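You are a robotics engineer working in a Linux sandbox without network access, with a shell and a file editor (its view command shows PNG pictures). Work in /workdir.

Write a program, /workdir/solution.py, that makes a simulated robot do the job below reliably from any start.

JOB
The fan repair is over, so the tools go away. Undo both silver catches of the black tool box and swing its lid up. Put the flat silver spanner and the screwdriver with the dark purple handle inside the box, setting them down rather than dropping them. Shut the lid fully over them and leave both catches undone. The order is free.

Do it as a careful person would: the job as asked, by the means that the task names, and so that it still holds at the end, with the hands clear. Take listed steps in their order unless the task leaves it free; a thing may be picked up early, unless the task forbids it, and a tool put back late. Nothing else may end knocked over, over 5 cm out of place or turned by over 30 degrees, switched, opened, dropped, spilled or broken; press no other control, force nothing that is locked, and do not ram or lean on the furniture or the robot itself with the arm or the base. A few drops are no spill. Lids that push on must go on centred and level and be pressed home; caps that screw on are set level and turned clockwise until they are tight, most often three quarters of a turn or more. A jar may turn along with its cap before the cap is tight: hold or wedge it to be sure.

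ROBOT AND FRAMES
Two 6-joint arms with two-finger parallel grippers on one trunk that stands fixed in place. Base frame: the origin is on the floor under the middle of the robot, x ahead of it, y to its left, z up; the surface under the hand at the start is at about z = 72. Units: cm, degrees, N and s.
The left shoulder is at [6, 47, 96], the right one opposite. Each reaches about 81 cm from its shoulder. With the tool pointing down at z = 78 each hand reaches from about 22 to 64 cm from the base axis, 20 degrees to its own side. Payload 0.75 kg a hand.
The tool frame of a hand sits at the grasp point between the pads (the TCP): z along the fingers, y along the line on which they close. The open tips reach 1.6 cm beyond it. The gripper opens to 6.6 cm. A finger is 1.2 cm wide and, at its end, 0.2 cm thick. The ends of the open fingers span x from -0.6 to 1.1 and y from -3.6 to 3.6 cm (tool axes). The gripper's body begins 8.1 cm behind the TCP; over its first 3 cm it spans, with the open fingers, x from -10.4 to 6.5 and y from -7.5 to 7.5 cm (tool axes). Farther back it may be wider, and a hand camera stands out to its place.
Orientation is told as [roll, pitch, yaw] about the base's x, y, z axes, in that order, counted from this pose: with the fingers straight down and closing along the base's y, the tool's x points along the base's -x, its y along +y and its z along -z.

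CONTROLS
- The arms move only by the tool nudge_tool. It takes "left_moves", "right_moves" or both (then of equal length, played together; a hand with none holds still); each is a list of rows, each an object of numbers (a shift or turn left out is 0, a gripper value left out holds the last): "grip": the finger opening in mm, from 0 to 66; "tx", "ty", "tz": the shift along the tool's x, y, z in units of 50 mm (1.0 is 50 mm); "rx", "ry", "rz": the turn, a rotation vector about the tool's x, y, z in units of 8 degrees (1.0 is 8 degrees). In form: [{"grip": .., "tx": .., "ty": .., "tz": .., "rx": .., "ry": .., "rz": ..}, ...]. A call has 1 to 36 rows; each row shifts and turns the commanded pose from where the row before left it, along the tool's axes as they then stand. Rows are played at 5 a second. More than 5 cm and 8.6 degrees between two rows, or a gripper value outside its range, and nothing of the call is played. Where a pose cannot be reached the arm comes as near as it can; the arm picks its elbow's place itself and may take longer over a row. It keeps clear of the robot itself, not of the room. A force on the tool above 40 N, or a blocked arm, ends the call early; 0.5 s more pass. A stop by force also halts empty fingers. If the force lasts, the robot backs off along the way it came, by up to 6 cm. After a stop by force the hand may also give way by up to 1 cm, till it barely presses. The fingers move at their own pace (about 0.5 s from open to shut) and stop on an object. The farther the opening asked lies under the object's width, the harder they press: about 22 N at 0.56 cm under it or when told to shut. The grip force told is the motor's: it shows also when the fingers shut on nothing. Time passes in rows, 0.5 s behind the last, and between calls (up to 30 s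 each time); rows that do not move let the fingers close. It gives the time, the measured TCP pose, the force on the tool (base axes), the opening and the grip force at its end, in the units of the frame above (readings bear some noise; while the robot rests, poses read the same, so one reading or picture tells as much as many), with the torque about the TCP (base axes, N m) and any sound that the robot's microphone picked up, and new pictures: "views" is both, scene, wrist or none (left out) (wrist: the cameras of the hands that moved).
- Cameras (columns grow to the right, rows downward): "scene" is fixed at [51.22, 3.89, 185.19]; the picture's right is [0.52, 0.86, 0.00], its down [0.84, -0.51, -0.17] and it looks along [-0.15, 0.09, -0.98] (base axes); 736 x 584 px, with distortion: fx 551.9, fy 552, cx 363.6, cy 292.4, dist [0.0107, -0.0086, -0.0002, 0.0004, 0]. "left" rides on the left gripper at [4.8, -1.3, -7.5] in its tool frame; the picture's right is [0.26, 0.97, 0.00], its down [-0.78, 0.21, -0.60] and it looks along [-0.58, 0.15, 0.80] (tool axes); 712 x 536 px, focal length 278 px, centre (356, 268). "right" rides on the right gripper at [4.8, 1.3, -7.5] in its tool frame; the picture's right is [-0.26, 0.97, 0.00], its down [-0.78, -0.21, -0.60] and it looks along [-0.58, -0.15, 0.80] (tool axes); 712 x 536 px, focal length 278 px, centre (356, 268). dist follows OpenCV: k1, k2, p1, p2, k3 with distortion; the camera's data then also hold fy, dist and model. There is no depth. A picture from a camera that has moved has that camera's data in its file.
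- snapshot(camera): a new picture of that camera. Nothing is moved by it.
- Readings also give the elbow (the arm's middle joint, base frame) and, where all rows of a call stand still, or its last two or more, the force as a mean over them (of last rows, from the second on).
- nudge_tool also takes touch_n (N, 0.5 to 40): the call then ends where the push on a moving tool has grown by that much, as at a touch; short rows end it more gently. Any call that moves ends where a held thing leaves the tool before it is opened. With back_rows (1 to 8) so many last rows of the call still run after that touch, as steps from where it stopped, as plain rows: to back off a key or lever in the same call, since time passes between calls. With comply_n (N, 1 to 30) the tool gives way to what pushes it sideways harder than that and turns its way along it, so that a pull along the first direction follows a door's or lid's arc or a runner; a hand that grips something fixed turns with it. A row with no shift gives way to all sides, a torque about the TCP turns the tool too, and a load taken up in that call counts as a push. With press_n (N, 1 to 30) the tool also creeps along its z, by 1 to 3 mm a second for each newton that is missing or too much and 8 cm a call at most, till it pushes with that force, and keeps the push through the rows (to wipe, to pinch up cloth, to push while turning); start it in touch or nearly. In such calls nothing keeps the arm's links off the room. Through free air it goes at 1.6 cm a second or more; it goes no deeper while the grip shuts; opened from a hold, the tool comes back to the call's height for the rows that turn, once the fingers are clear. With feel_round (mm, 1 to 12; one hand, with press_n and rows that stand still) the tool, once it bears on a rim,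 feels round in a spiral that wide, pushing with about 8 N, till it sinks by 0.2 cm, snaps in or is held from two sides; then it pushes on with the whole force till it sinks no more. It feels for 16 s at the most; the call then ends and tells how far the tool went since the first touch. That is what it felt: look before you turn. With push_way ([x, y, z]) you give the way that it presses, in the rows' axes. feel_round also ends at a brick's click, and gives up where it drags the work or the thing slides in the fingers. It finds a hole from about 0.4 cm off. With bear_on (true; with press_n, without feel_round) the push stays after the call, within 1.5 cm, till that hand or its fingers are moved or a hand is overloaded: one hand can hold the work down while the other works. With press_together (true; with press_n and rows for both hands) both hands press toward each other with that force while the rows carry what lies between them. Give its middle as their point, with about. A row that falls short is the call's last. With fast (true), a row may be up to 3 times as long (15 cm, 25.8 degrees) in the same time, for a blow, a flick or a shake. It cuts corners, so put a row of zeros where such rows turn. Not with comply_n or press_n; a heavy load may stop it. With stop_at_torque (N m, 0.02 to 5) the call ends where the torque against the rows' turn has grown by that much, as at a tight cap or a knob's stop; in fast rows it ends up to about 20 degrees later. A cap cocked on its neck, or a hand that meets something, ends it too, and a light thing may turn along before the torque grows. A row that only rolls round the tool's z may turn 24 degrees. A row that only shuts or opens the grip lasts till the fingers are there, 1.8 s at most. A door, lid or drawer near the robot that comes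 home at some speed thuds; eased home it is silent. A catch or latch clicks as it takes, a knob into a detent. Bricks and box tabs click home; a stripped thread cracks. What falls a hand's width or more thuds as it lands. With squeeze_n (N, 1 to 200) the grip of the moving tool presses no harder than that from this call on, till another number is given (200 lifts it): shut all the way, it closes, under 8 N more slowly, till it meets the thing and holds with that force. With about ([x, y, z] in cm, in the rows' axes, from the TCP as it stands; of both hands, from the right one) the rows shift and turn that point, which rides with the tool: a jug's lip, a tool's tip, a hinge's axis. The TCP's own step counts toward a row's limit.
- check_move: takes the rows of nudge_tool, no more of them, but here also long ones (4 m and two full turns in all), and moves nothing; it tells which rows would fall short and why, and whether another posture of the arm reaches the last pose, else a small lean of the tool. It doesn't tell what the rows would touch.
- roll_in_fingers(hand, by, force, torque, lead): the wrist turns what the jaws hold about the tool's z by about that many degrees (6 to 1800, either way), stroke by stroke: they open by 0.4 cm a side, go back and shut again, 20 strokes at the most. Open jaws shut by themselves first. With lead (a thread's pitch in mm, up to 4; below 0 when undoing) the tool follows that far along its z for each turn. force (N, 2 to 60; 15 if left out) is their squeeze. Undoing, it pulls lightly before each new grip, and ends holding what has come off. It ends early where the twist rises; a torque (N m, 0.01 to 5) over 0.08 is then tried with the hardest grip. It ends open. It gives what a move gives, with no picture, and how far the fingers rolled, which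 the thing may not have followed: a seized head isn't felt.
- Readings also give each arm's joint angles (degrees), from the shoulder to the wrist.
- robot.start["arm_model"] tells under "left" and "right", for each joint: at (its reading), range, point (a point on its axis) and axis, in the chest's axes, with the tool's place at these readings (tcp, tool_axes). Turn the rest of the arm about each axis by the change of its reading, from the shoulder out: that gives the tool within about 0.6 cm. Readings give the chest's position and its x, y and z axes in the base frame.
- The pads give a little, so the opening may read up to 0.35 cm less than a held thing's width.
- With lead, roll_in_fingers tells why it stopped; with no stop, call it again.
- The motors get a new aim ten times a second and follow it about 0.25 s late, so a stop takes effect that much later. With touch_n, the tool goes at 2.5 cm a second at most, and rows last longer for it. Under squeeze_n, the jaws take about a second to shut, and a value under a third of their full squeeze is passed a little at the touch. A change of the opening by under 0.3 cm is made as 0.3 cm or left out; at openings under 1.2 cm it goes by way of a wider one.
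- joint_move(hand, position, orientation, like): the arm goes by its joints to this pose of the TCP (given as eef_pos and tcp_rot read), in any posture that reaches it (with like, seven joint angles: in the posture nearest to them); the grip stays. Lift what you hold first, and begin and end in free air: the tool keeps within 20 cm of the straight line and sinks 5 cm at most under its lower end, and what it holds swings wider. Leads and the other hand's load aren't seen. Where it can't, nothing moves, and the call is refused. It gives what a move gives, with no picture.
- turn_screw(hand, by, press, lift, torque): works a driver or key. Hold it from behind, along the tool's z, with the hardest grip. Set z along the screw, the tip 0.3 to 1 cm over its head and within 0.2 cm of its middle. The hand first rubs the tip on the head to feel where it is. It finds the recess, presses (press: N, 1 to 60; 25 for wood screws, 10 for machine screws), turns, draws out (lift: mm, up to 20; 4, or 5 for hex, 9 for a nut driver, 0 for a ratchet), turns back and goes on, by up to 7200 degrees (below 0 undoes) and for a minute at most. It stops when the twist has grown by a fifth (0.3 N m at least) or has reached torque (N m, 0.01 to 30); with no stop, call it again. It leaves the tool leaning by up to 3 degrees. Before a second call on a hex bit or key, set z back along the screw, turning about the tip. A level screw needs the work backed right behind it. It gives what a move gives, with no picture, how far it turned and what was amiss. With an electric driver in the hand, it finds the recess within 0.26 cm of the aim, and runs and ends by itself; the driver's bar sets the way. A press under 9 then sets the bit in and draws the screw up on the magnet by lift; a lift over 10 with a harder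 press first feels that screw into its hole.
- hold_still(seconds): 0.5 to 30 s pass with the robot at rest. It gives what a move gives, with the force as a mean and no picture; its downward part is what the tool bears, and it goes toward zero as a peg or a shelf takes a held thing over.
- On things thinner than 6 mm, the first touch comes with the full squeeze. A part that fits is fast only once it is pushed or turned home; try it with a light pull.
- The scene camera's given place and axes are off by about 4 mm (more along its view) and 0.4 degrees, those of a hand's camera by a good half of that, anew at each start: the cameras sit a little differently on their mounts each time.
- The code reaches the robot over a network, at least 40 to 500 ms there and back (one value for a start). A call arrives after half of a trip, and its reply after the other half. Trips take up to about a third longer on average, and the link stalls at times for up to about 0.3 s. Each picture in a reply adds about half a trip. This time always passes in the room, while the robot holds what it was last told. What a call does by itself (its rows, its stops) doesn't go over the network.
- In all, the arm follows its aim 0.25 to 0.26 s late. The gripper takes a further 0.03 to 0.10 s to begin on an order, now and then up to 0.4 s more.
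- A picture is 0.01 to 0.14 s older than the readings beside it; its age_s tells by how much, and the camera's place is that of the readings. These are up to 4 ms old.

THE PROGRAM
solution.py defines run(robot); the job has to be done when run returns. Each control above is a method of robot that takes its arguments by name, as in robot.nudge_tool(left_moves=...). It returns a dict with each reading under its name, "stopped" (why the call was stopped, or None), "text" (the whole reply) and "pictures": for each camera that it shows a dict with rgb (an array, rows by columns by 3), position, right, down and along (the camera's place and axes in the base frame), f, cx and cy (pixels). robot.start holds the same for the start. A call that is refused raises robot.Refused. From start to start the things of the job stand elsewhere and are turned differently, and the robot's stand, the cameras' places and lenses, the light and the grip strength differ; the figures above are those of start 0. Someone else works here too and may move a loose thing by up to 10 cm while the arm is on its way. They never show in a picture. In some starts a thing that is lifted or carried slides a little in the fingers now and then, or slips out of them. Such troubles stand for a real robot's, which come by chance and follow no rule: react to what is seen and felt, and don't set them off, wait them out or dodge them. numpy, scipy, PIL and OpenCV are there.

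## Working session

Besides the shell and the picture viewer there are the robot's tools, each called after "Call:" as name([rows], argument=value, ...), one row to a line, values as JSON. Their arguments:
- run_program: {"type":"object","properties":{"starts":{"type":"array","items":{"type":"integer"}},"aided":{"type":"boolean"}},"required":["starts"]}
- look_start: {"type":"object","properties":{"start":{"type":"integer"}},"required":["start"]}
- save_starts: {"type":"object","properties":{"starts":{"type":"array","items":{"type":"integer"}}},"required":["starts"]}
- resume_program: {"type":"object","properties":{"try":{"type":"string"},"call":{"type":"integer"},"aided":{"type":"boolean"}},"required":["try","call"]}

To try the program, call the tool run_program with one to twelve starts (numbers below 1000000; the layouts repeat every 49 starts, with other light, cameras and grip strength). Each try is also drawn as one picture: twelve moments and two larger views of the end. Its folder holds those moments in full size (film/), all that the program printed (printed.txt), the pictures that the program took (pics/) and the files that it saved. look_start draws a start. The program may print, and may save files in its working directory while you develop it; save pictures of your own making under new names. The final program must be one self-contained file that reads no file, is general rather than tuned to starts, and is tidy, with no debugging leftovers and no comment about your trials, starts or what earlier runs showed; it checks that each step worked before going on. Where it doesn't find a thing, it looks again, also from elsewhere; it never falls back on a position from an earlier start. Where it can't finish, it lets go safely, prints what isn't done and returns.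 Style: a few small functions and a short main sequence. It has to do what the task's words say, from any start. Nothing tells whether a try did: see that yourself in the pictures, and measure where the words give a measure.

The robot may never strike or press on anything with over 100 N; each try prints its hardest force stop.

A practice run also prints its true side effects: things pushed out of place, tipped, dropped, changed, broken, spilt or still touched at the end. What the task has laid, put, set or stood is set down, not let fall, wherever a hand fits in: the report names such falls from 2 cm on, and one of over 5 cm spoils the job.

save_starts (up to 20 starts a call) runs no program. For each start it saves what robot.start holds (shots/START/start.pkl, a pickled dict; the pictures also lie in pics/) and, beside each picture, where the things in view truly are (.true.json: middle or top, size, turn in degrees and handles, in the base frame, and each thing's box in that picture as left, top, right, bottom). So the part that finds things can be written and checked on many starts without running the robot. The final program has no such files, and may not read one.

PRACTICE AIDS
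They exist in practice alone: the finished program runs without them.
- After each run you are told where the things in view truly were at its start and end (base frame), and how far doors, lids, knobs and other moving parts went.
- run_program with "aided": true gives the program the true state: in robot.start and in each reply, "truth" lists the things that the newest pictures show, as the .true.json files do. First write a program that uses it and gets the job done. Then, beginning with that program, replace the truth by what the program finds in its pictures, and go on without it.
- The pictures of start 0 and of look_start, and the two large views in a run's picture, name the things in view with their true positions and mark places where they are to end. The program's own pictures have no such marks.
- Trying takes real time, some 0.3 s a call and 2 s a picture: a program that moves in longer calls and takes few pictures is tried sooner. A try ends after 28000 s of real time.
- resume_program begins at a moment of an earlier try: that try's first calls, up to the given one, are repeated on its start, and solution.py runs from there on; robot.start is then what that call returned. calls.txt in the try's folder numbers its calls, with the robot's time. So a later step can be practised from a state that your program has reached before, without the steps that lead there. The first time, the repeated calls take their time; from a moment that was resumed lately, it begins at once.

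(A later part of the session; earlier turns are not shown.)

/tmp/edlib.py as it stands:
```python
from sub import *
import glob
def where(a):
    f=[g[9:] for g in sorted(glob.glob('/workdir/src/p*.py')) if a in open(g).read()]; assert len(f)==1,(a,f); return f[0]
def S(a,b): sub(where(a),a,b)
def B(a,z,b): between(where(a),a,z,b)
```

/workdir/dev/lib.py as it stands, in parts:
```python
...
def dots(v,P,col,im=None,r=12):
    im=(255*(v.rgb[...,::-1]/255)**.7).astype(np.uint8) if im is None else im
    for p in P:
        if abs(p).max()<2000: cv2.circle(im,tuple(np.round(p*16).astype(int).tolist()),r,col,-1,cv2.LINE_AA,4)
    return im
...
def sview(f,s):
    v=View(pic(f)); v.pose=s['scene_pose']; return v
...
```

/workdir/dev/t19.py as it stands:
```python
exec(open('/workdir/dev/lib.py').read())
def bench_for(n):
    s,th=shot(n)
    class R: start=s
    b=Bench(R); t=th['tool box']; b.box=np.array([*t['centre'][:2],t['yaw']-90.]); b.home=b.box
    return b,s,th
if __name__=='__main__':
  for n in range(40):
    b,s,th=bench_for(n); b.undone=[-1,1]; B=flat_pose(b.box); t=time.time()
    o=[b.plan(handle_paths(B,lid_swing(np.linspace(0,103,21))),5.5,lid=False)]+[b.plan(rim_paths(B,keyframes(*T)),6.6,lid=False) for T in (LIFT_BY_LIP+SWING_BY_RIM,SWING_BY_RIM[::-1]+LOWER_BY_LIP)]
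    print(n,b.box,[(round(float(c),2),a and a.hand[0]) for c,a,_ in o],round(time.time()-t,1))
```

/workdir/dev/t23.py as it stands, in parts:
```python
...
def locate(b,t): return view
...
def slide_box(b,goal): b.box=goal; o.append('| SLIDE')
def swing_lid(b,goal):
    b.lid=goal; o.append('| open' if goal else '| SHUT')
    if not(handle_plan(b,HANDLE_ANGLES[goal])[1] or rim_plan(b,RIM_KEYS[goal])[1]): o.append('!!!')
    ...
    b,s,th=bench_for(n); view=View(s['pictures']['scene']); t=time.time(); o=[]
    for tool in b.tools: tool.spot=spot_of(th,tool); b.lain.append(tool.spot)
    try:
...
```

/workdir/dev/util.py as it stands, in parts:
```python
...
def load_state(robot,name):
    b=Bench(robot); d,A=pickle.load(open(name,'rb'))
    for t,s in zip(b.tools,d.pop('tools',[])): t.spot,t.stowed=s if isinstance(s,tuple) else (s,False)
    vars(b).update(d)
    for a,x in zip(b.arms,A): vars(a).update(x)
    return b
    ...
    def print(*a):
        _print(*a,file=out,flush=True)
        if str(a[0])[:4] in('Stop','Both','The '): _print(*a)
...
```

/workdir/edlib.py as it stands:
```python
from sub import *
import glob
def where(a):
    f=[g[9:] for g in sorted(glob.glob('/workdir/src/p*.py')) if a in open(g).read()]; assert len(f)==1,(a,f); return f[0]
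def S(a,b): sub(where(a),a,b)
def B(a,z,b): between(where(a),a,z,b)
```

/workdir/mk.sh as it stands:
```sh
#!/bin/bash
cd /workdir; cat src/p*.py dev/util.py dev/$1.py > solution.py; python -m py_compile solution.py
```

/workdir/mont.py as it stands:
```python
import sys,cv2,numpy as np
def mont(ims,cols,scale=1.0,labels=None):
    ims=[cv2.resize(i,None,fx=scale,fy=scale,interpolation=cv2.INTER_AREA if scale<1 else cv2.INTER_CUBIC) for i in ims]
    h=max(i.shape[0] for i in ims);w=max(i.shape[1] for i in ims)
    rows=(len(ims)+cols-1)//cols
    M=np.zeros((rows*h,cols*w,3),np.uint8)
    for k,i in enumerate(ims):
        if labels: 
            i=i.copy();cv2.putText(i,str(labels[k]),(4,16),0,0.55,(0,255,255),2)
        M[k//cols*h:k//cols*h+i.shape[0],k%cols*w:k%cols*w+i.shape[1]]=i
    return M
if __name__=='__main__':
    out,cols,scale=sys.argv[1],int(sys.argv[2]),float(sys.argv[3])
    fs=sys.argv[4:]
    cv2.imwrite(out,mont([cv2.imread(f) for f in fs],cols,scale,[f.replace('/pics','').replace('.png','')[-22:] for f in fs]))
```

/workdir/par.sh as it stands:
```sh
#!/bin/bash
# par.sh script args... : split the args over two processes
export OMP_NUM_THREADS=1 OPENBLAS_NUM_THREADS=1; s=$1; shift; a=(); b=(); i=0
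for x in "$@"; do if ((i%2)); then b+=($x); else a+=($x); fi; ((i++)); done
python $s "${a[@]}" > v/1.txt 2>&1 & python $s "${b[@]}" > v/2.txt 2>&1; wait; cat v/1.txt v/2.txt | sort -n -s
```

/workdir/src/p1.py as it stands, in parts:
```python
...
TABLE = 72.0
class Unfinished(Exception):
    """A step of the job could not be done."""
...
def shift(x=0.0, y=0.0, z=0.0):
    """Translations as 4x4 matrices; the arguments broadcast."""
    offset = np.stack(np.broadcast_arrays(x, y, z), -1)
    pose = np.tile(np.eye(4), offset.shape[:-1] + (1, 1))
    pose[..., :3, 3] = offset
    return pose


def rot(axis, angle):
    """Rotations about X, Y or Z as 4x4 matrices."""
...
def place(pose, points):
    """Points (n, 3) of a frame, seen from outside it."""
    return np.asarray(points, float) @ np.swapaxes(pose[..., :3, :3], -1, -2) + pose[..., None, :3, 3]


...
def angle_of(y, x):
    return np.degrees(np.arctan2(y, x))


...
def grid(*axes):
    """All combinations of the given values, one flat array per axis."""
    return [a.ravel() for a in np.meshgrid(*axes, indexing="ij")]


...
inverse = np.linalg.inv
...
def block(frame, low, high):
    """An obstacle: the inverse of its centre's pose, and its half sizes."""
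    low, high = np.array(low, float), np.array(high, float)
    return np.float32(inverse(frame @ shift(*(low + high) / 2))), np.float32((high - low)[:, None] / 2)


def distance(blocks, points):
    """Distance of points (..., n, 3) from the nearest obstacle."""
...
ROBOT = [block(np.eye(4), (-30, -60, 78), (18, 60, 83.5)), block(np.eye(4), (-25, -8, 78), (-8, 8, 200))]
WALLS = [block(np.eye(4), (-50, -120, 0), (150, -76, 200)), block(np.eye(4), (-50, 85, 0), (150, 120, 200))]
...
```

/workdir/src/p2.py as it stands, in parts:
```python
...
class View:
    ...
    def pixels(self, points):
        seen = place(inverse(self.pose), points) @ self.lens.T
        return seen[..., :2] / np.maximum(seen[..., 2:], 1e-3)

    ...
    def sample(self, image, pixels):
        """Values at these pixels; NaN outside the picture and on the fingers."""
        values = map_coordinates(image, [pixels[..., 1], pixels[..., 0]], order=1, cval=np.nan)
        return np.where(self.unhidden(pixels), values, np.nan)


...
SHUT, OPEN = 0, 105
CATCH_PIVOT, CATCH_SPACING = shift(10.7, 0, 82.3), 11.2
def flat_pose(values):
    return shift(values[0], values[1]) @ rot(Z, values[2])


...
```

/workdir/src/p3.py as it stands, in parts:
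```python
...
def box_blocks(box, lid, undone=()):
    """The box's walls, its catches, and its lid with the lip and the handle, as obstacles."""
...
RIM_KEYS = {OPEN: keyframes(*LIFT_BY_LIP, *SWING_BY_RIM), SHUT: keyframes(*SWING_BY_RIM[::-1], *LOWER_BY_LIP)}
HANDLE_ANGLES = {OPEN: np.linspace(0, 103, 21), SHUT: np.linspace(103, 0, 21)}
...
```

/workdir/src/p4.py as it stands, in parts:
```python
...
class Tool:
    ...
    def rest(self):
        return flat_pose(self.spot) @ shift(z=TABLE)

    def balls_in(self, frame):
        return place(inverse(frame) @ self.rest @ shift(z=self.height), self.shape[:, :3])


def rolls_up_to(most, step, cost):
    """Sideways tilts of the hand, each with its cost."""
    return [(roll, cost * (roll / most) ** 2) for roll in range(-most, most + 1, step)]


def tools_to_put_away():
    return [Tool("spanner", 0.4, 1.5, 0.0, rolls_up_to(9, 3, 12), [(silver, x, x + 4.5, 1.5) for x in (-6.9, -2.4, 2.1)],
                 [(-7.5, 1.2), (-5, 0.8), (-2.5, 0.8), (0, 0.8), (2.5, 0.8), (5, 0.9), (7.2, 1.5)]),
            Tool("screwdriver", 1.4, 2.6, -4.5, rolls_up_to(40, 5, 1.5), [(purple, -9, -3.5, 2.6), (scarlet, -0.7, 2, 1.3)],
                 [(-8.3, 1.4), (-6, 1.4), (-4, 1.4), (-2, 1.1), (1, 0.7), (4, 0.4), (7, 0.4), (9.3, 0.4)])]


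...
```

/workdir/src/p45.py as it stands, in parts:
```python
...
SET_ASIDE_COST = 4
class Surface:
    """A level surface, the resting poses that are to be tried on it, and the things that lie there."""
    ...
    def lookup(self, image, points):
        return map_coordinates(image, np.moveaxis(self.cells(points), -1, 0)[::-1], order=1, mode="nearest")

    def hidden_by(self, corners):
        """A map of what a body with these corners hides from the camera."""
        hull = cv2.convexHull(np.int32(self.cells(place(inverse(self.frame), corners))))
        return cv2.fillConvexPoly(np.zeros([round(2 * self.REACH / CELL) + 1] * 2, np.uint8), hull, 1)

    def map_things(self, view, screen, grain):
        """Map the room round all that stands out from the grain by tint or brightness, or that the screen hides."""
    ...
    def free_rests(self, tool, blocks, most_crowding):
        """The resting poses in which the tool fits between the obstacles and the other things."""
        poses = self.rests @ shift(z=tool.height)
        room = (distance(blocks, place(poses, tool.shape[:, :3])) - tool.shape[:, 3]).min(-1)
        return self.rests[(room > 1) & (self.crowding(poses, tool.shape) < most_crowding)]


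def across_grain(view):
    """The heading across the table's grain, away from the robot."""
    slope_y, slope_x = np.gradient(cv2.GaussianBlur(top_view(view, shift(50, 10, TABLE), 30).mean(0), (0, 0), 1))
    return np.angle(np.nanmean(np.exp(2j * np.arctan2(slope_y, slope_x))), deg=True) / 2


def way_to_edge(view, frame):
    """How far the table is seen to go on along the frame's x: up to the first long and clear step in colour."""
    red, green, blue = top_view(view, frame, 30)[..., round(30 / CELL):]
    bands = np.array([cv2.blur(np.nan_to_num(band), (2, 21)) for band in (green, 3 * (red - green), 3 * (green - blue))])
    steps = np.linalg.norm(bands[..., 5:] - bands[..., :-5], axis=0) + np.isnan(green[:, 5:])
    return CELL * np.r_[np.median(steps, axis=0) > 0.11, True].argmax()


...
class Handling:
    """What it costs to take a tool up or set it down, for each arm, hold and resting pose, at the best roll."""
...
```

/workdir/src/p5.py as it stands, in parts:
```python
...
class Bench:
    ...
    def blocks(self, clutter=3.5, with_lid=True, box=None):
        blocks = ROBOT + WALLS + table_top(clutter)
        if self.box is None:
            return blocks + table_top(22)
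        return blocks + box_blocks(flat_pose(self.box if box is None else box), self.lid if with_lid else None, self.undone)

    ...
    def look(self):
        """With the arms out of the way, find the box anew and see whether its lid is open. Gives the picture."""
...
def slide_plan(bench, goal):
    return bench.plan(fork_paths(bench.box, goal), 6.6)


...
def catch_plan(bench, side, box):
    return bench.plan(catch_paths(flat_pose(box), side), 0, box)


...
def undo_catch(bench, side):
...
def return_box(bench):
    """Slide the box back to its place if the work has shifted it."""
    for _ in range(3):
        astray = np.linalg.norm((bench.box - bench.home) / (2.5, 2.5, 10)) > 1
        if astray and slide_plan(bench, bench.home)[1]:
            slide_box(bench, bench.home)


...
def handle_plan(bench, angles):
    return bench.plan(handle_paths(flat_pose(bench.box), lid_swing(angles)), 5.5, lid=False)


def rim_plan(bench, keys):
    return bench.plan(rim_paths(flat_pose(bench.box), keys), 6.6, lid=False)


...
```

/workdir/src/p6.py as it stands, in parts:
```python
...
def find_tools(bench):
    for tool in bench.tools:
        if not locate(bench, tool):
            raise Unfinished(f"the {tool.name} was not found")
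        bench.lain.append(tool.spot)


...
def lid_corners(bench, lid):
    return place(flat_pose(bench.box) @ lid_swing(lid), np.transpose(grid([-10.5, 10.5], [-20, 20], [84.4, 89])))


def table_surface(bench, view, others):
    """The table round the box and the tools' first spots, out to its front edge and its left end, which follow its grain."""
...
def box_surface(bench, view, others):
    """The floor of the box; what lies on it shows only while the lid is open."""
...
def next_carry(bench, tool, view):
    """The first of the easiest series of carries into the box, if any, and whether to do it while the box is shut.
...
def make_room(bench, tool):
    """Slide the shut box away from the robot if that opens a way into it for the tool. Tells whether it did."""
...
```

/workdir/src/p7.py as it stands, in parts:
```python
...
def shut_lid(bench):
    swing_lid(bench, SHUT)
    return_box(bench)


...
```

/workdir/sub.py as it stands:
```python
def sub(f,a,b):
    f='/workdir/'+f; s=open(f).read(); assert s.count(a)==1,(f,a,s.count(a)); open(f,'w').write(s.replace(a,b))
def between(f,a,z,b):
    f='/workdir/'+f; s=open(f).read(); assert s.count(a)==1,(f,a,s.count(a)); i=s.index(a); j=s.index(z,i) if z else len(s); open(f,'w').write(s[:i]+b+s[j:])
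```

```bash
cd /workdir && cat dev/lib.py; cat > /tmp/ed.py <<'E'
from edlib import *
S("(25, 58), (0, 1)","(25, 49), (0, 1)")
S("paths[:, [0, 2, 3, 4]]","paths")
E
PYTHONPATH=/workdir python /tmp/ed.py; ls runs/037_start26/pics | grep scene | tr '\n' ' '; grep -n snapshot runs/037_start26/calls.txt | awk '{print $1,$2}' | tr '\n' ';'
```

```text
import sys,time,json,glob,os
sys.path.insert(0,'/workdir')
exec(''.join(open(f).read() for f in sorted(glob.glob('/workdir/src/p*.py')))+open('/workdir/dev/util.py').read())
from mont import mont
def load(run):
    b,log=pickle.load(open(run+'/log.pkl','rb'))
    class R: start={'left_joint angles':[0]*7,'right_joint angles':[0]*7}
    arms={h:Arm(R,h) for h in('left','right')}; V=[]
    for l in log:
        a=arms.get(l['h'])
        if l.get('close'): continue
        if a: a.reply={a.hand+'_joint angles':np.insert(l['q'],2,0)}
        V.append(View(l['pic'],a))
    return b,list(arms.values()),V
def shot(n):
    s=pickle.load(open(f'/workdir/shots/{n}/start.pkl','rb')); th={t['name']:t for t in json.load(open(f'/workdir/shots/{n}/pics/000_scene.true.json'))['things']}
    return s,th
def dots(v,P,col,im=None,r=12):
    im=(255*(v.rgb[...,::-1]/255)**.7).astype(np.uint8) if im is None else im
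    for p in P:
        if abs(p).max()<2000: cv2.circle(im,tuple(np.round(p*16).astype(int).tolist()),r,col,-1,cv2.LINE_AA,4)
    return im
def tri(P,i,a,j,b):
    a=turned(P[i],a); b=turned(P[j],b); d=P[j,:3,3]-P[i,:3,3]
    n=np.cross(a,b); t=(np.cross(d,b)*n).sum(1)/(n*n).sum(1); return P[i,:3,3]+a*t[:,None],np.linalg.norm(n,axis=1)
def pic(f):
    d=json.load(open(f[:-4]+'.json')); d['rgb']=cv2.imread(f)[...,::-1].copy(); return d
def st(f): return pickle.load(open(f,'rb'))[0]
def sview(f,s):
    v=View(pic(f)); v.pose=s['scene_pose']; return v
class FakeArm:
    def __bool__(s): return True
def views_of(run):
    out=[]
    for d in pickle.load(open(f'/workdir/runs/{run}/views.pkl','rb')):
        v=View.__new__(View); v.rgb,v.lens,v.pose=d['rgb'],d['lens'],d['pose']; v.arm=FakeArm() if d['hand'] else None; v.d=d
        v.logs=np.log(cv2.GaussianBlur(v.rgb.astype(np.float32),(0,0),0.7)+4); v.warmth,v.light=v.logs[...,0]-v.logs[...,2],v.logs.mean(-1); out.append(v)
    return out
def overlay(v,b,lid,k=2):
    B=flat_pose(b); P=outline(place(inverse(B),v.pose[None,:3,3])[0],lid,24)[0]; px=v.pixels(place(B,P)); lo=np.maximum(px.min(0)-20,0).astype(int); hi=(px.max(0)+20).astype(int)
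    im=cv2.resize(dots(v,[],0)[lo[1]:hi[1],lo[0]:hi[0]],None,fx=k,fy=k,interpolation=cv2.INTER_CUBIC)
    return dots(v,(px-lo+.5)*k-.5,(0,255,0),im,12)
def topim(v,F,r):
    l=top_view(v,F,r); return (255*np.clip(np.exp(np.nan_to_num(l))/np.nanpercentile(np.exp(l),98),0,1)**.6).astype(np.uint8)[::-1].transpose(1,2,0).copy()
000_scene.json 000_scene.png 004_scene.json 004_scene.png 042_scene.json 042_scene.png 043_scene.json 043_scene.png 044_scene.json 044_scene.png 045_scene.json 045_scene.png 046_scene.json 046_scene.png 047_scene.json 047_scene.png 073_scene.json 073_scene.png 074_scene.json 074_scene.png 077_scene.json 077_scene.png 083_scene.json 083_scene.png 085_scene.json 085_scene.png 093_scene.json 093_scene.png 095_scene.json 095_scene.png 104_scene.json 104_scene.png 106_scene.json 106_scene.png 112_scene.json 112_scene.png 114_scene.json 114_scene.png 121_scene.json 121_scene.png 123_scene.json 123_scene.png 129_scene.json 129_scene.png 130_scene.json 130_scene.png 131_scene.json 131_scene.png 132_scene.json 132_scene.png 134_scene.json 134_scene.png 136_scene.json 136_scene.png 149_scene.json 149_scene.png 150_scene.json 150_scene.png 151_scene.json 151_scene.png 174_scene.json 174_scene.png 175_scene.json 175_scene.png 176_scene.json 176_scene.png 178_scene.json 178_scene.png 186_scene.json 186_scene.png 187_scene.json 187_scene.png 189_scene.json 189_scene.png 191_scene.json 191_scene.png 197_scene.json 197_scene.png 198_scene.json 198_scene.png 199_scene.json 199_scene.png 200_scene.json 200_scene.png 202_scene.json 202_scene.png 215_scene.json 215_scene.png 216_scene.json 216_scene.png 217_scene.json 217_scene.png 3:3 5.7;28:28 112.5;29:29 113.0;30:30 117.7;31:31 119.1;32:32 120.7;33:33 132.7;54:54 205.3;55:55 205.8;57:57 217.9;62:62 236.1;64:64 241.7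;71:71 260.8;73:73 266.3;81:81 286.8;83:83 294.5;88:88 313.6;90:90 320.0;96:96 338.6;98:98 343.9;103:103 363.5;104:104 364.0;105:105 373.7;106:106 379.8;108:108 385.4;110:110 391.0;122:122 430.9;123:123 431.5;124:124 439.4;145:145 506.3;146:146 506.9;147:147 516.3;149:149 524.5;157:157 552.1;158:158 552.5;160:160 568.2;162:162 573.6;168:168 597.6;169:169 598.1;170:170 609.9;171:171 621.9;173:173 627.6;185:185 666.4;186:186 667.0;187:187 677.1;
```

```bash
cd /workdir && cat > dev/t46.py <<'E'
exec(open('/workdir/dev/lib.py').read())
class R: start={'left_joint angles':[0]*7,'right_joint angles':[0]*7}
run='037_start26'
for sfile,p,play in (('s3','129',1.0),('s4','149',0.0),('s4','149',1.0)):
    b=load_state(R,f'/workdir/runs/{run}/{sfile}.pkl'); view=sview(f'/workdir/runs/{run}/pics/{p}_scene.png',vars(b))
    tool=b.tools[0]; arms=b.arms; others=b.tools[1:]
    here=tool.rest[None]
    floor, opened = box_surface(b, view, others), box_blocks(flat_pose(b.box), OPEN, (-1, 1))
    put = Handling(arms, tool, floor.free_rests(tool, opened, np.inf), rolls_up_to(30, 10, 1.5), ROBOT + opened, 0.3, floor)
    print('put',put.costs.min(-1).round(1))
    now=b.blocks(-5); table=table_surface(b,view,others); rests=table.free_rests(tool,now,0.3)
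    later=ROBOT + WALLS + [(pose, half + play) for pose, half in opened]
    rolls=[r for r in tool.rolls if r[0] in(-15,0,15)]
    first=Handling(arms,tool,here,tool.rolls,later,0.3); print('first',first.costs[...,0].round(1))
    again=Handling(arms, tool, rests, rolls, later, 0.8, table).costs
    L=np.isfinite(again[0]+first.costs[0]).any(0); Rr=np.isfinite(again[1]+put.costs[1].min(-1,keepdims=True)).any(0)
    hidden = table.lookup(table.hidden_by(lid_corners(b, OPEN)), place(inverse(table.frame), rests[:, :3, 3]))
    print(len(table.rests),len(rests),L.sum(),Rr.sum(),(L&Rr).sum())
    print(np.c_[rests[L&Rr,:2,3],angle_of(rests[L&Rr,1,0],rests[L&Rr,0,0]),hidden[L&Rr]])
    im=dots(view,view.pixels(table.rests[:,:3,3]),(0,0,255),r=24)
    im=dots(view,view.pixels(rests[L,:3,3]),(0,255,0),im,24); im=dots(view,view.pixels(rests[Rr,:3,3]+(0.6,0,0)),(255,0,0),im,24)
    cv2.imwrite(f'v/{sfile}.png',cv2.resize(im,None,fx=1.5,fy=1.5))
E
python dev/t46.py
```

```text
put [[inf inf inf inf inf inf inf inf inf inf inf inf inf inf inf inf inf inf]
 [2.  2.  1.2 1.2 0.6 0.6 0.3 0.4 0.2 0.2 0.4 0.3 0.6 0.6 1.2 1.2 2.  2. ]]
first [[1.9 1.9 1.2 1.2 0.6 0.6 0.3 0.3 0.2 0.2 0.3 0.3 0.6 0.6 1.2 1.2 2.  2. ]
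 [inf inf inf inf inf inf inf inf inf inf inf inf inf inf inf inf inf inf]]
3572 625 289 2 2
[[  30.   18.   60.    0.]
 [  30.   18. -120.    0.]]
put [[ inf  inf  inf  inf  inf  inf  inf  inf  inf  inf  inf  inf  inf  inf  inf  inf  inf  inf]
 [ 9.6 10.9  6.7  6.9  6.5  6.9  6.5  5.9  5.9  6.3  6.   6.5  6.8  6.4  6.7  6.4 10.9  9.6]]
first [[1.9 1.9 1.2 1.2 0.6 0.6 0.3 0.3 0.2 0.2 0.3 0.3 0.6 0.6 1.2 1.2 2.  2. ]
 [inf inf inf inf inf inf inf inf inf inf inf inf inf inf inf inf inf inf]]
2908 374 303 0 0
[]
put [[ inf  inf  inf  inf  inf  inf  inf  inf  inf  inf  inf  inf  inf  inf  inf  inf  inf  inf]
 [ 9.6 10.9  6.7  6.9  6.5  6.9  6.5  5.9  5.9  6.3  6.   6.5  6.8  6.4  6.7  6.4 10.9  9.6]]
first [[1.9 1.9 1.2 1.2 0.6 0.6 0.3 0.3 0.2 0.2 0.3 0.3 0.6 0.6 1.2 1.2 2.  2. ]
 [inf inf inf inf inf inf inf inf inf inf inf inf inf inf inf inf inf inf]]
2908 374 268 0 0
[]
```

View /workdir/v/s3.png

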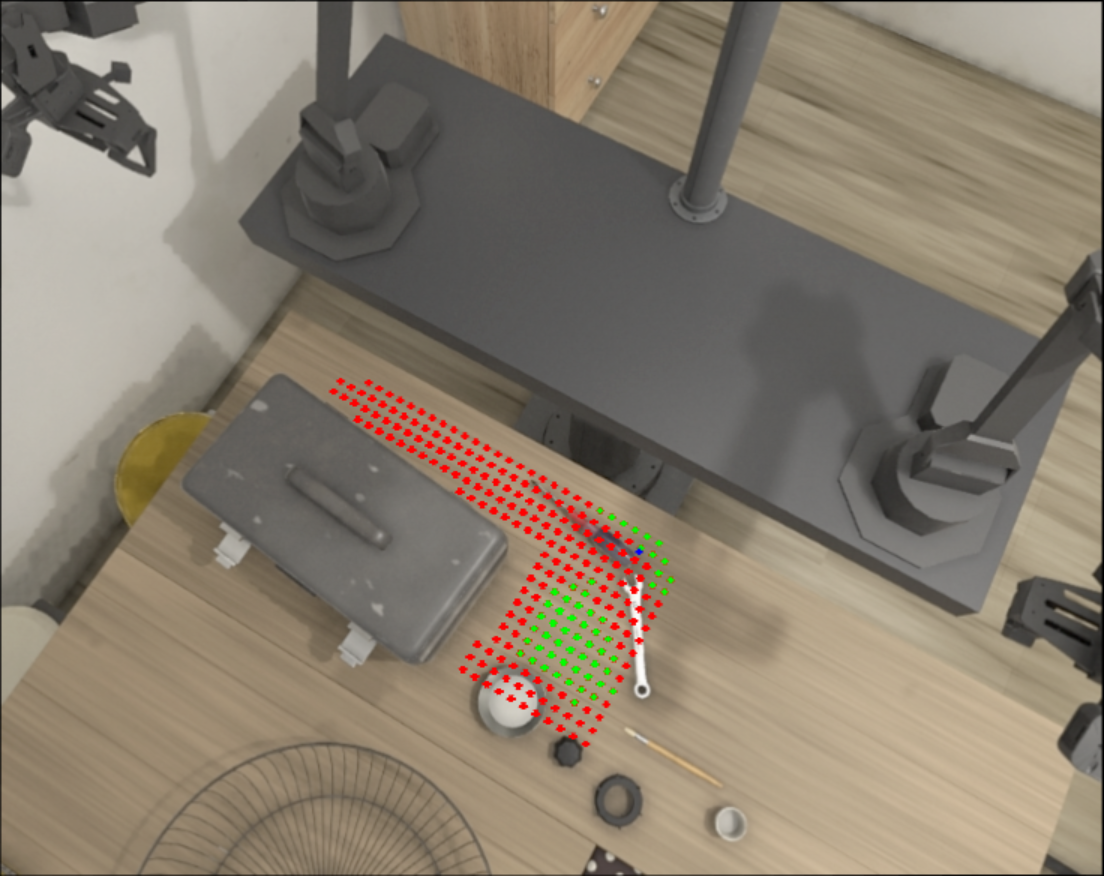

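View /workdir/v/s4.png

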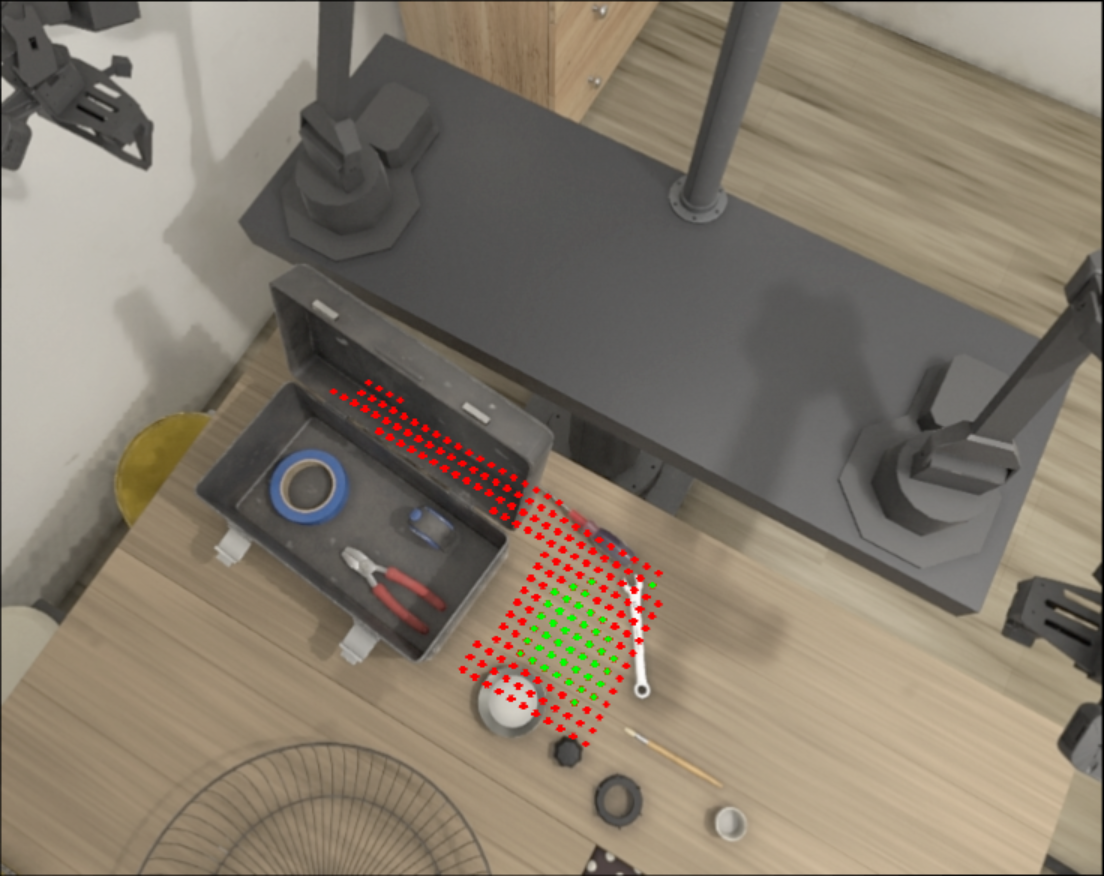

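```bash
cd /workdir && cat > /tmp/ed.py <<'E'
from edlib import *
S('''        self.scene_pose, self.shut_top = None, None
        self.box, self.home, self.lid, self.undone = None, None, SHUT, []
        self.tools, self.lain = tools_to_put_away(), []     # lain: the spots where tools were first seen
''','''        self.scene_pose, self.shut_top, self.undone_looks, self.table_rests = None, None, None, None
        self.box, self.home, self.lid, self.undone = None, None, SHUT, []
        self.tools = tools_to_put_away()
''')
B('def find_tools(bench):','def lies_inside','''def find_tools(bench):
    for tool in bench.tools:
        if not locate(bench, tool):
            raise Unfinished(f"the {tool.name} was not found")
    bench.table_rests = table_rests(bench, bench.look())


''')
B('def table_surface','def box_surface','''def table_rests(bench, view):
    """Resting poses round the box and the tools, out to the table's front edge and left end, which follow its grain."""
    axes, stretch = rot(Z, across_grain(view)), [(-4, 0, 0), (4, 0, 0)]
    known = np.vstack([place(flat_pose(bench.box), np.transpose(grid([-9, 9], [-19, 19], [0]))),
                       *(place(tool.rest, stretch) for tool in bench.tools)]) @ axes[:3, :3]
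    (front, right, _), (_, left, _) = known.min(0), known.max(0)
    front += 4 - way_to_edge(view, axes @ shift(front + 2, (left + right) / 2, TABLE) @ rot(Z, 180))
    left += max(way_to_edge(view, axes @ shift(front + 28, left, TABLE) @ rot(Z, 90)) - 10, 0)
    rests = flat_pose(grid(np.arange(22, 60, 2), np.arange(-50, 50, 2), np.arange(0, 360, 20))) @ shift(z=TABLE)
    depth, side, _ = place(inverse(axes) @ rests, stretch).T
    return rests[((depth > front) & (side > right) & (side < left)).all(0)]


def table_surface(bench, view, others):
    beside_box = (abs(place(inverse(flat_pose(bench.box)), bench.table_rests[:, :3, 3]))[:, :2] > (13, 23)).any(1)
    table = Surface(shift(40, 0, TABLE), bench.table_rests[beside_box], others)
    table.map_things(view, lid_corners(bench, bench.lid), 0.14)
    return table


''')
S("early = detours.min() + SET_ASIDE_COST < (take.costs + again + onward).min()",
  "early = detours.min() + SET_ASIDE_COST < np.where(hidden, np.inf, take.costs + again + onward).min()")
S('''def catch_shine(views, box):''','''def catch_looks(view, box):
    """Log brightness of the places where the undone catches stand out; one row for each catch."""
    side, x, y, z = grid([-1, 1], np.arange(12.5, 15.1, 0.5), np.arange(-1, 1.1, 0.5), [81.7])
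    return view.sample(view.light, view.pixels(place(flat_pose(box), np.c_[x, y + side * CATCH_SPACING, z]))).reshape(2, -1)


def catch_shine(views, box):''')
S('''        undo_catch(bench, side)
    return_box(bench)
''','''        undo_catch(bench, side)
    return_box(bench)
    bench.undone_looks = catch_looks(bench.look(), bench.box)
''')
S('''def shut_lid(bench):
    swing_lid(bench, SHUT)
    return_box(bench)
''','''def shut_lid(bench):
    """A catch that no longer looks as it did when undone is pushed down again."""
    swing_lid(bench, SHUT)
    changes = abs(catch_looks(bench.look(), bench.box) - bench.undone_looks).mean(1)
    for side in itertools.compress((-1, 1), changes > 0.25):
        undo_catch(bench, side)
    return_box(bench)
''')
B('def make_room','def undo_catches','''def make_room(bench, tool):
    """Slide the shut box away from the robot until that opens a way into it for the tool. Tells whether it did."""
    front = flat_pose(bench.home)[:3, X]
    for away, turn in ((5, 0), (3, -12), (3, 12)):
        view, trial = bench.look(), copy.copy(bench)
        trial.box = bench.home + away * np.sign(front[X]) * front + (0, 0, turn)
        opens = handle_plan(trial, HANDLE_ANGLES[OPEN])[1] or rim_plan(trial, RIM_KEYS[OPEN])[1]
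        if opens and has_room(bench, trial.box) and slide_plan(bench, trial.box)[1] and next_carry(trial, tool, view)[0]:
            slide_box(bench, trial.box)
            if next_carry(bench, tool, bench.look())[0]:
                return True
    return False


''')
B('def reachable_place','def undo_catch(','''def has_room(bench, box):
    """Whether the box would be clear of the robot and of the tools on the table at this place."""
    things = [tool.balls_in(np.eye(4)) for tool in bench.tools if not tool.stowed] + [(18, y, TABLE) for y in range(-60, 60)]
    return distance([block(flat_pose(box), (-10, -19.5, 0), (10, 19.5, 90))], np.vstack(things)).min() > 1.5


def reachable_place(bench, side):
    """A free place for the box near its own where this catch is well within reach."""
    moves = np.transpose(grid(np.arange(0, -13, -2), np.arange(-8, 9, 2), np.arange(-30, 31, 5)))
    for move in sorted(moves, key=lambda step: abs(step) @ (4, 6, 1)):
        goal = bench.home + move + (-0.7, 0, 4 * np.sign(move[2]))
        if has_room(bench, goal) and catch_plan(bench, side, bench.home + move)[1]:
            return goal
    raise Unfinished("a catch is out of reach")


''')
E
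PYTHONPATH=/workdir python /tmp/ed.py
sed -i 's/    for tool in b.tools: tool.spot=spot_of(th,tool); b.lain.append(tool.spot)/    for tool in b.tools: tool.spot=spot_of(th,tool)\n    b.table_rests=table_rests(b,view); b.home=b.box/' dev/t23.py
./mk.sh e20 && timeout 570 ./par.sh dev/t23.py 26 20 24 6 12 16 29 17 10 8
```

```text
6 34s | S sc l 0,-10>0 46,24,-120 | open | O sp l 10,0>0 BOX 0,9,105 | O sc l -20,0>-20 BOX 1,-2,-45
8 36s | open | O sp l -10,0>0 54,34,80 | O sp l -20,0>-20 BOX 0,-2,150 | O sc r -10,-30>-10 BOX 3,-2,-60
10 36s | open | O sp l 0,0>0 30,8,-80 | O sp r 20,0>10 BOX 0,-2,150 | O sc r 10,30>10 BOX -2,5,75
12 35s | S sc l 0,-15>0 48,34,100 | open | O sp l 10,-3>0 BOX 0,9,105 | O sc l -20,0>-20 BOX 1,-2,-45
16 33s | S sc l -10,-5>0 48,32,-80 | open | O sp l -20,0>-20 BOX -0,-1,-30 | O sc l 10,0>0 BOX -1,8,90
17 20s | open | O sp l 0,0>0 36,0,-100 | O sp r 10,0>10 BOX -1,9,105 | O sc r 10,35>-30 BOX 0,-2,-30
20 62s | S sp l -40,3>0 42,-2,-100 | S sp r 10,0>0 58,-50,-80 | S sc r 0,0>0 52,-50,100 | open | O sp r 10,0>0 BOX -0,-1,150 | O sc r 0,0>10 BOX -2,5,75
24 38s | S sc l -10,-25>0 42,36,100 | open | O sp l 10,0>0 BOX 0,9,105 | O sc l -10,0>-30 BOX 0,-2,-30
26 105s | S sc r 30,5>0 30,8,-100 | SLIDE | open | O sp l 0,0>0 28,16,80 | O sp r -30,0>10 BOX -1,-7,90 | O sc l 0,0>0 38,14,20 | O sc r -30,15>20 BOX 0,-3,75
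29 31s | S sc l 0,15>0 50,42,80 | open | O sp l 30,0>10 BOX 0,7,105 | O sc l -30,0>20 BOX -3,3,-120Traceback (most recent call last):
  File "/tmp/ed.py", line 64, in <module>
    B('def make_room','def undo_catches','''def make_room(bench, tool):
    ~^^^^^^^^^^^^^^^^^^^^^^^^^^^^^^^^^^^^^^^^^^^^^^^^^^^^^^^^^^^^^^^^^^
        """Slide the shut box away from the robot until that opens a way into it for the tool. Tells whether it did."""
        ^^^^^^^^^^^^^^^^^^^^^^^^^^^^^^^^^^^^^^^^^^^^^^^^^^^^^^^^^^^^^^^^^^^^^^^^^^^^^^^^^^^^^^^^^^^^^^^^^^^^^^^^^^^^^^^
    ...<11 lines>...
    
    
    ''')
    ^^^^
  File "/tmp/edlib.py", line 6, in B
    def B(a,z,b): between(where(a),a,z,b)
                  ~~~~~~~^^^^^^^^^^^^^^^^
  File "/workdir/sub.py", line 4, in between
    f='/workdir/'+f; s=open(f).read(); assert s.count(a)==1,(f,a,s.count(a)); i=s.index(a); j=s.index(z,i) if z else len(s); open(f,'w').write(s[:i]+b+s[j:])
                                                                                              ~~~~~~~^^^^^
ValueError: substring not found
```

```bash
cd /workdir && tail -5 src/p6.py && cat > /tmp/ed.py <<'E'
from edlib import *
B('def make_room',None,'''def make_room(bench, tool):
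    """Slide the shut box away from the robot until that opens a way into it for the tool. Tells whether it did."""
    front = flat_pose(bench.home)[:3, X]
    for away, turn in ((5, 0), (3, -12), (3, 12)):
        view, trial = bench.look(), copy.copy(bench)
        trial.box = bench.home + away * np.sign(front[X]) * front + (0, 0, turn)
        opens = handle_plan(trial, HANDLE_ANGLES[OPEN])[1] or rim_plan(trial, RIM_KEYS[OPEN])[1]
        if opens and has_room(bench, trial.box) and slide_plan(bench, trial.box)[1] and next_carry(trial, tool, view)[0]:
            slide_box(bench, trial.box)
            if next_carry(bench, tool, bench.look())[0]:
                return True
    return False


''')
B('def reachable_place','def undo_catch(','''def has_room(bench, box):
    """Whether the box would be clear of the robot and of the tools on the table at this place."""
    things = [tool.balls_in(np.eye(4)) for tool in bench.tools if not tool.stowed] + [(18, y, TABLE) for y in range(-60, 60)]
    return distance([block(flat_pose(box), (-10, -19.5, 0), (10, 19.5, 90))], np.vstack(things)).min() > 1.5


def reachable_place(bench, side):
    """A free place for the box near its own where this catch is well within reach."""
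    moves = np.transpose(grid(np.arange(0, -13, -2), np.arange(-8, 9, 2), np.arange(-30, 31, 5)))
    for move in sorted(moves, key=lambda step: abs(step) @ (4, 6, 1)):
        goal = bench.home + move + (-0.7, 0, 4 * np.sign(move[2]))
        if has_room(bench, goal) and catch_plan(bench, side, bench.home + move)[1]:
            return goal
    raise Unfinished("a catch is out of reach")


''')
E
PYTHONPATH=/workdir python /tmp/ed.py; ./mk.sh e20; grep -n "def make_room" -A16 solution.py; grep -n "def undo_catches" -B3 -A40 solution.py
```

```text
        slide_box(bench, trial.box)
        return True
    return False


1238:def make_room(bench, tool):
1239-    """Slide the shut box away from the robot until that opens a way into it for the tool. Tells whether it did."""
1240-    front = flat_pose(bench.home)[:3, X]
1241-    for away, turn in ((5, 0), (3, -12), (3, 12)):
1242-        view, trial = bench.look(), copy.copy(bench)
1243-        trial.box = bench.home + away * np.sign(front[X]) * front + (0, 0, turn)
1244-        opens = handle_plan(trial, HANDLE_ANGLES[OPEN])[1] or rim_plan(trial, RIM_KEYS[OPEN])[1]
1245-        if opens and has_room(bench, trial.box) and slide_plan(bench, trial.box)[1] and next_carry(trial, tool, view)[0]:
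1246-            slide_box(bench, trial.box)
1247-            if next_carry(bench, tool, bench.look())[0]:
1248-                return True
1249-    return False
1250-
1251-
1252-def undo_catches(bench):
1253-    for side in sorted((-1, 1), key=lambda side: catch_plan(bench, side, bench.box)[0]):
1254-        undo_catch(bench, side)
1249-    return False
1250-
1251-
1252:def undo_catches(bench):
1253-    for side in sorted((-1, 1), key=lambda side: catch_plan(bench, side, bench.box)[0]):
1254-        undo_catch(bench, side)
1255-    return_box(bench)
1256-    bench.undone_looks = catch_looks(bench.look(), bench.box)
1257-
1258-
1259-def open_lid(bench, stuck=()):
1260-    if any(make_room(bench, tool) for tool in stuck or advance_tools(bench)) or stuck:
1261-        advance_tools(bench)
1262-    swing_lid(bench, OPEN)
1263-
1264-
1265-def put_tools_in(bench):
1266-    """If the open lid hides a tool or bars the way to it, the lid is shut once more while the tool is moved."""
1267-    stuck = advance_tools(bench)
1268-    if stuck:
1269-        swing_lid(bench, SHUT)
1270-        open_lid(bench, stuck)
1271-        for tool in advance_tools(bench):
1272-            raise Unfinished(f"the {tool.name} could not be brought into the box")
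1273-
1274-
1275-def shut_lid(bench):
1276-    """A catch that no longer looks as it did when undone is pushed down again."""
1277-    swing_lid(bench, SHUT)
1278-    changes = abs(catch_looks(bench.look(), bench.box) - bench.undone_looks).mean(1)
1279-    for side in itertools.compress((-1, 1), changes > 0.25):
1280-        undo_catch(bench, side)
1281-    return_box(bench)
1282-
1283-
1284-def withdraw(bench):
1285-    """Open the hands and take them away from the table."""
1286-    for arm in bench.arms:
1287-        try:
1288-            arm.follow([arm.joints], max(arm.gap, 4), free=False)
1289-            travel(arm, PARKED, bench.blocks())
1290-        except (Unfinished, bench.robot.Refused) as trouble:
1291-            print(f"The {arm.hand} hand is not clear: {trouble}")
1292-
```

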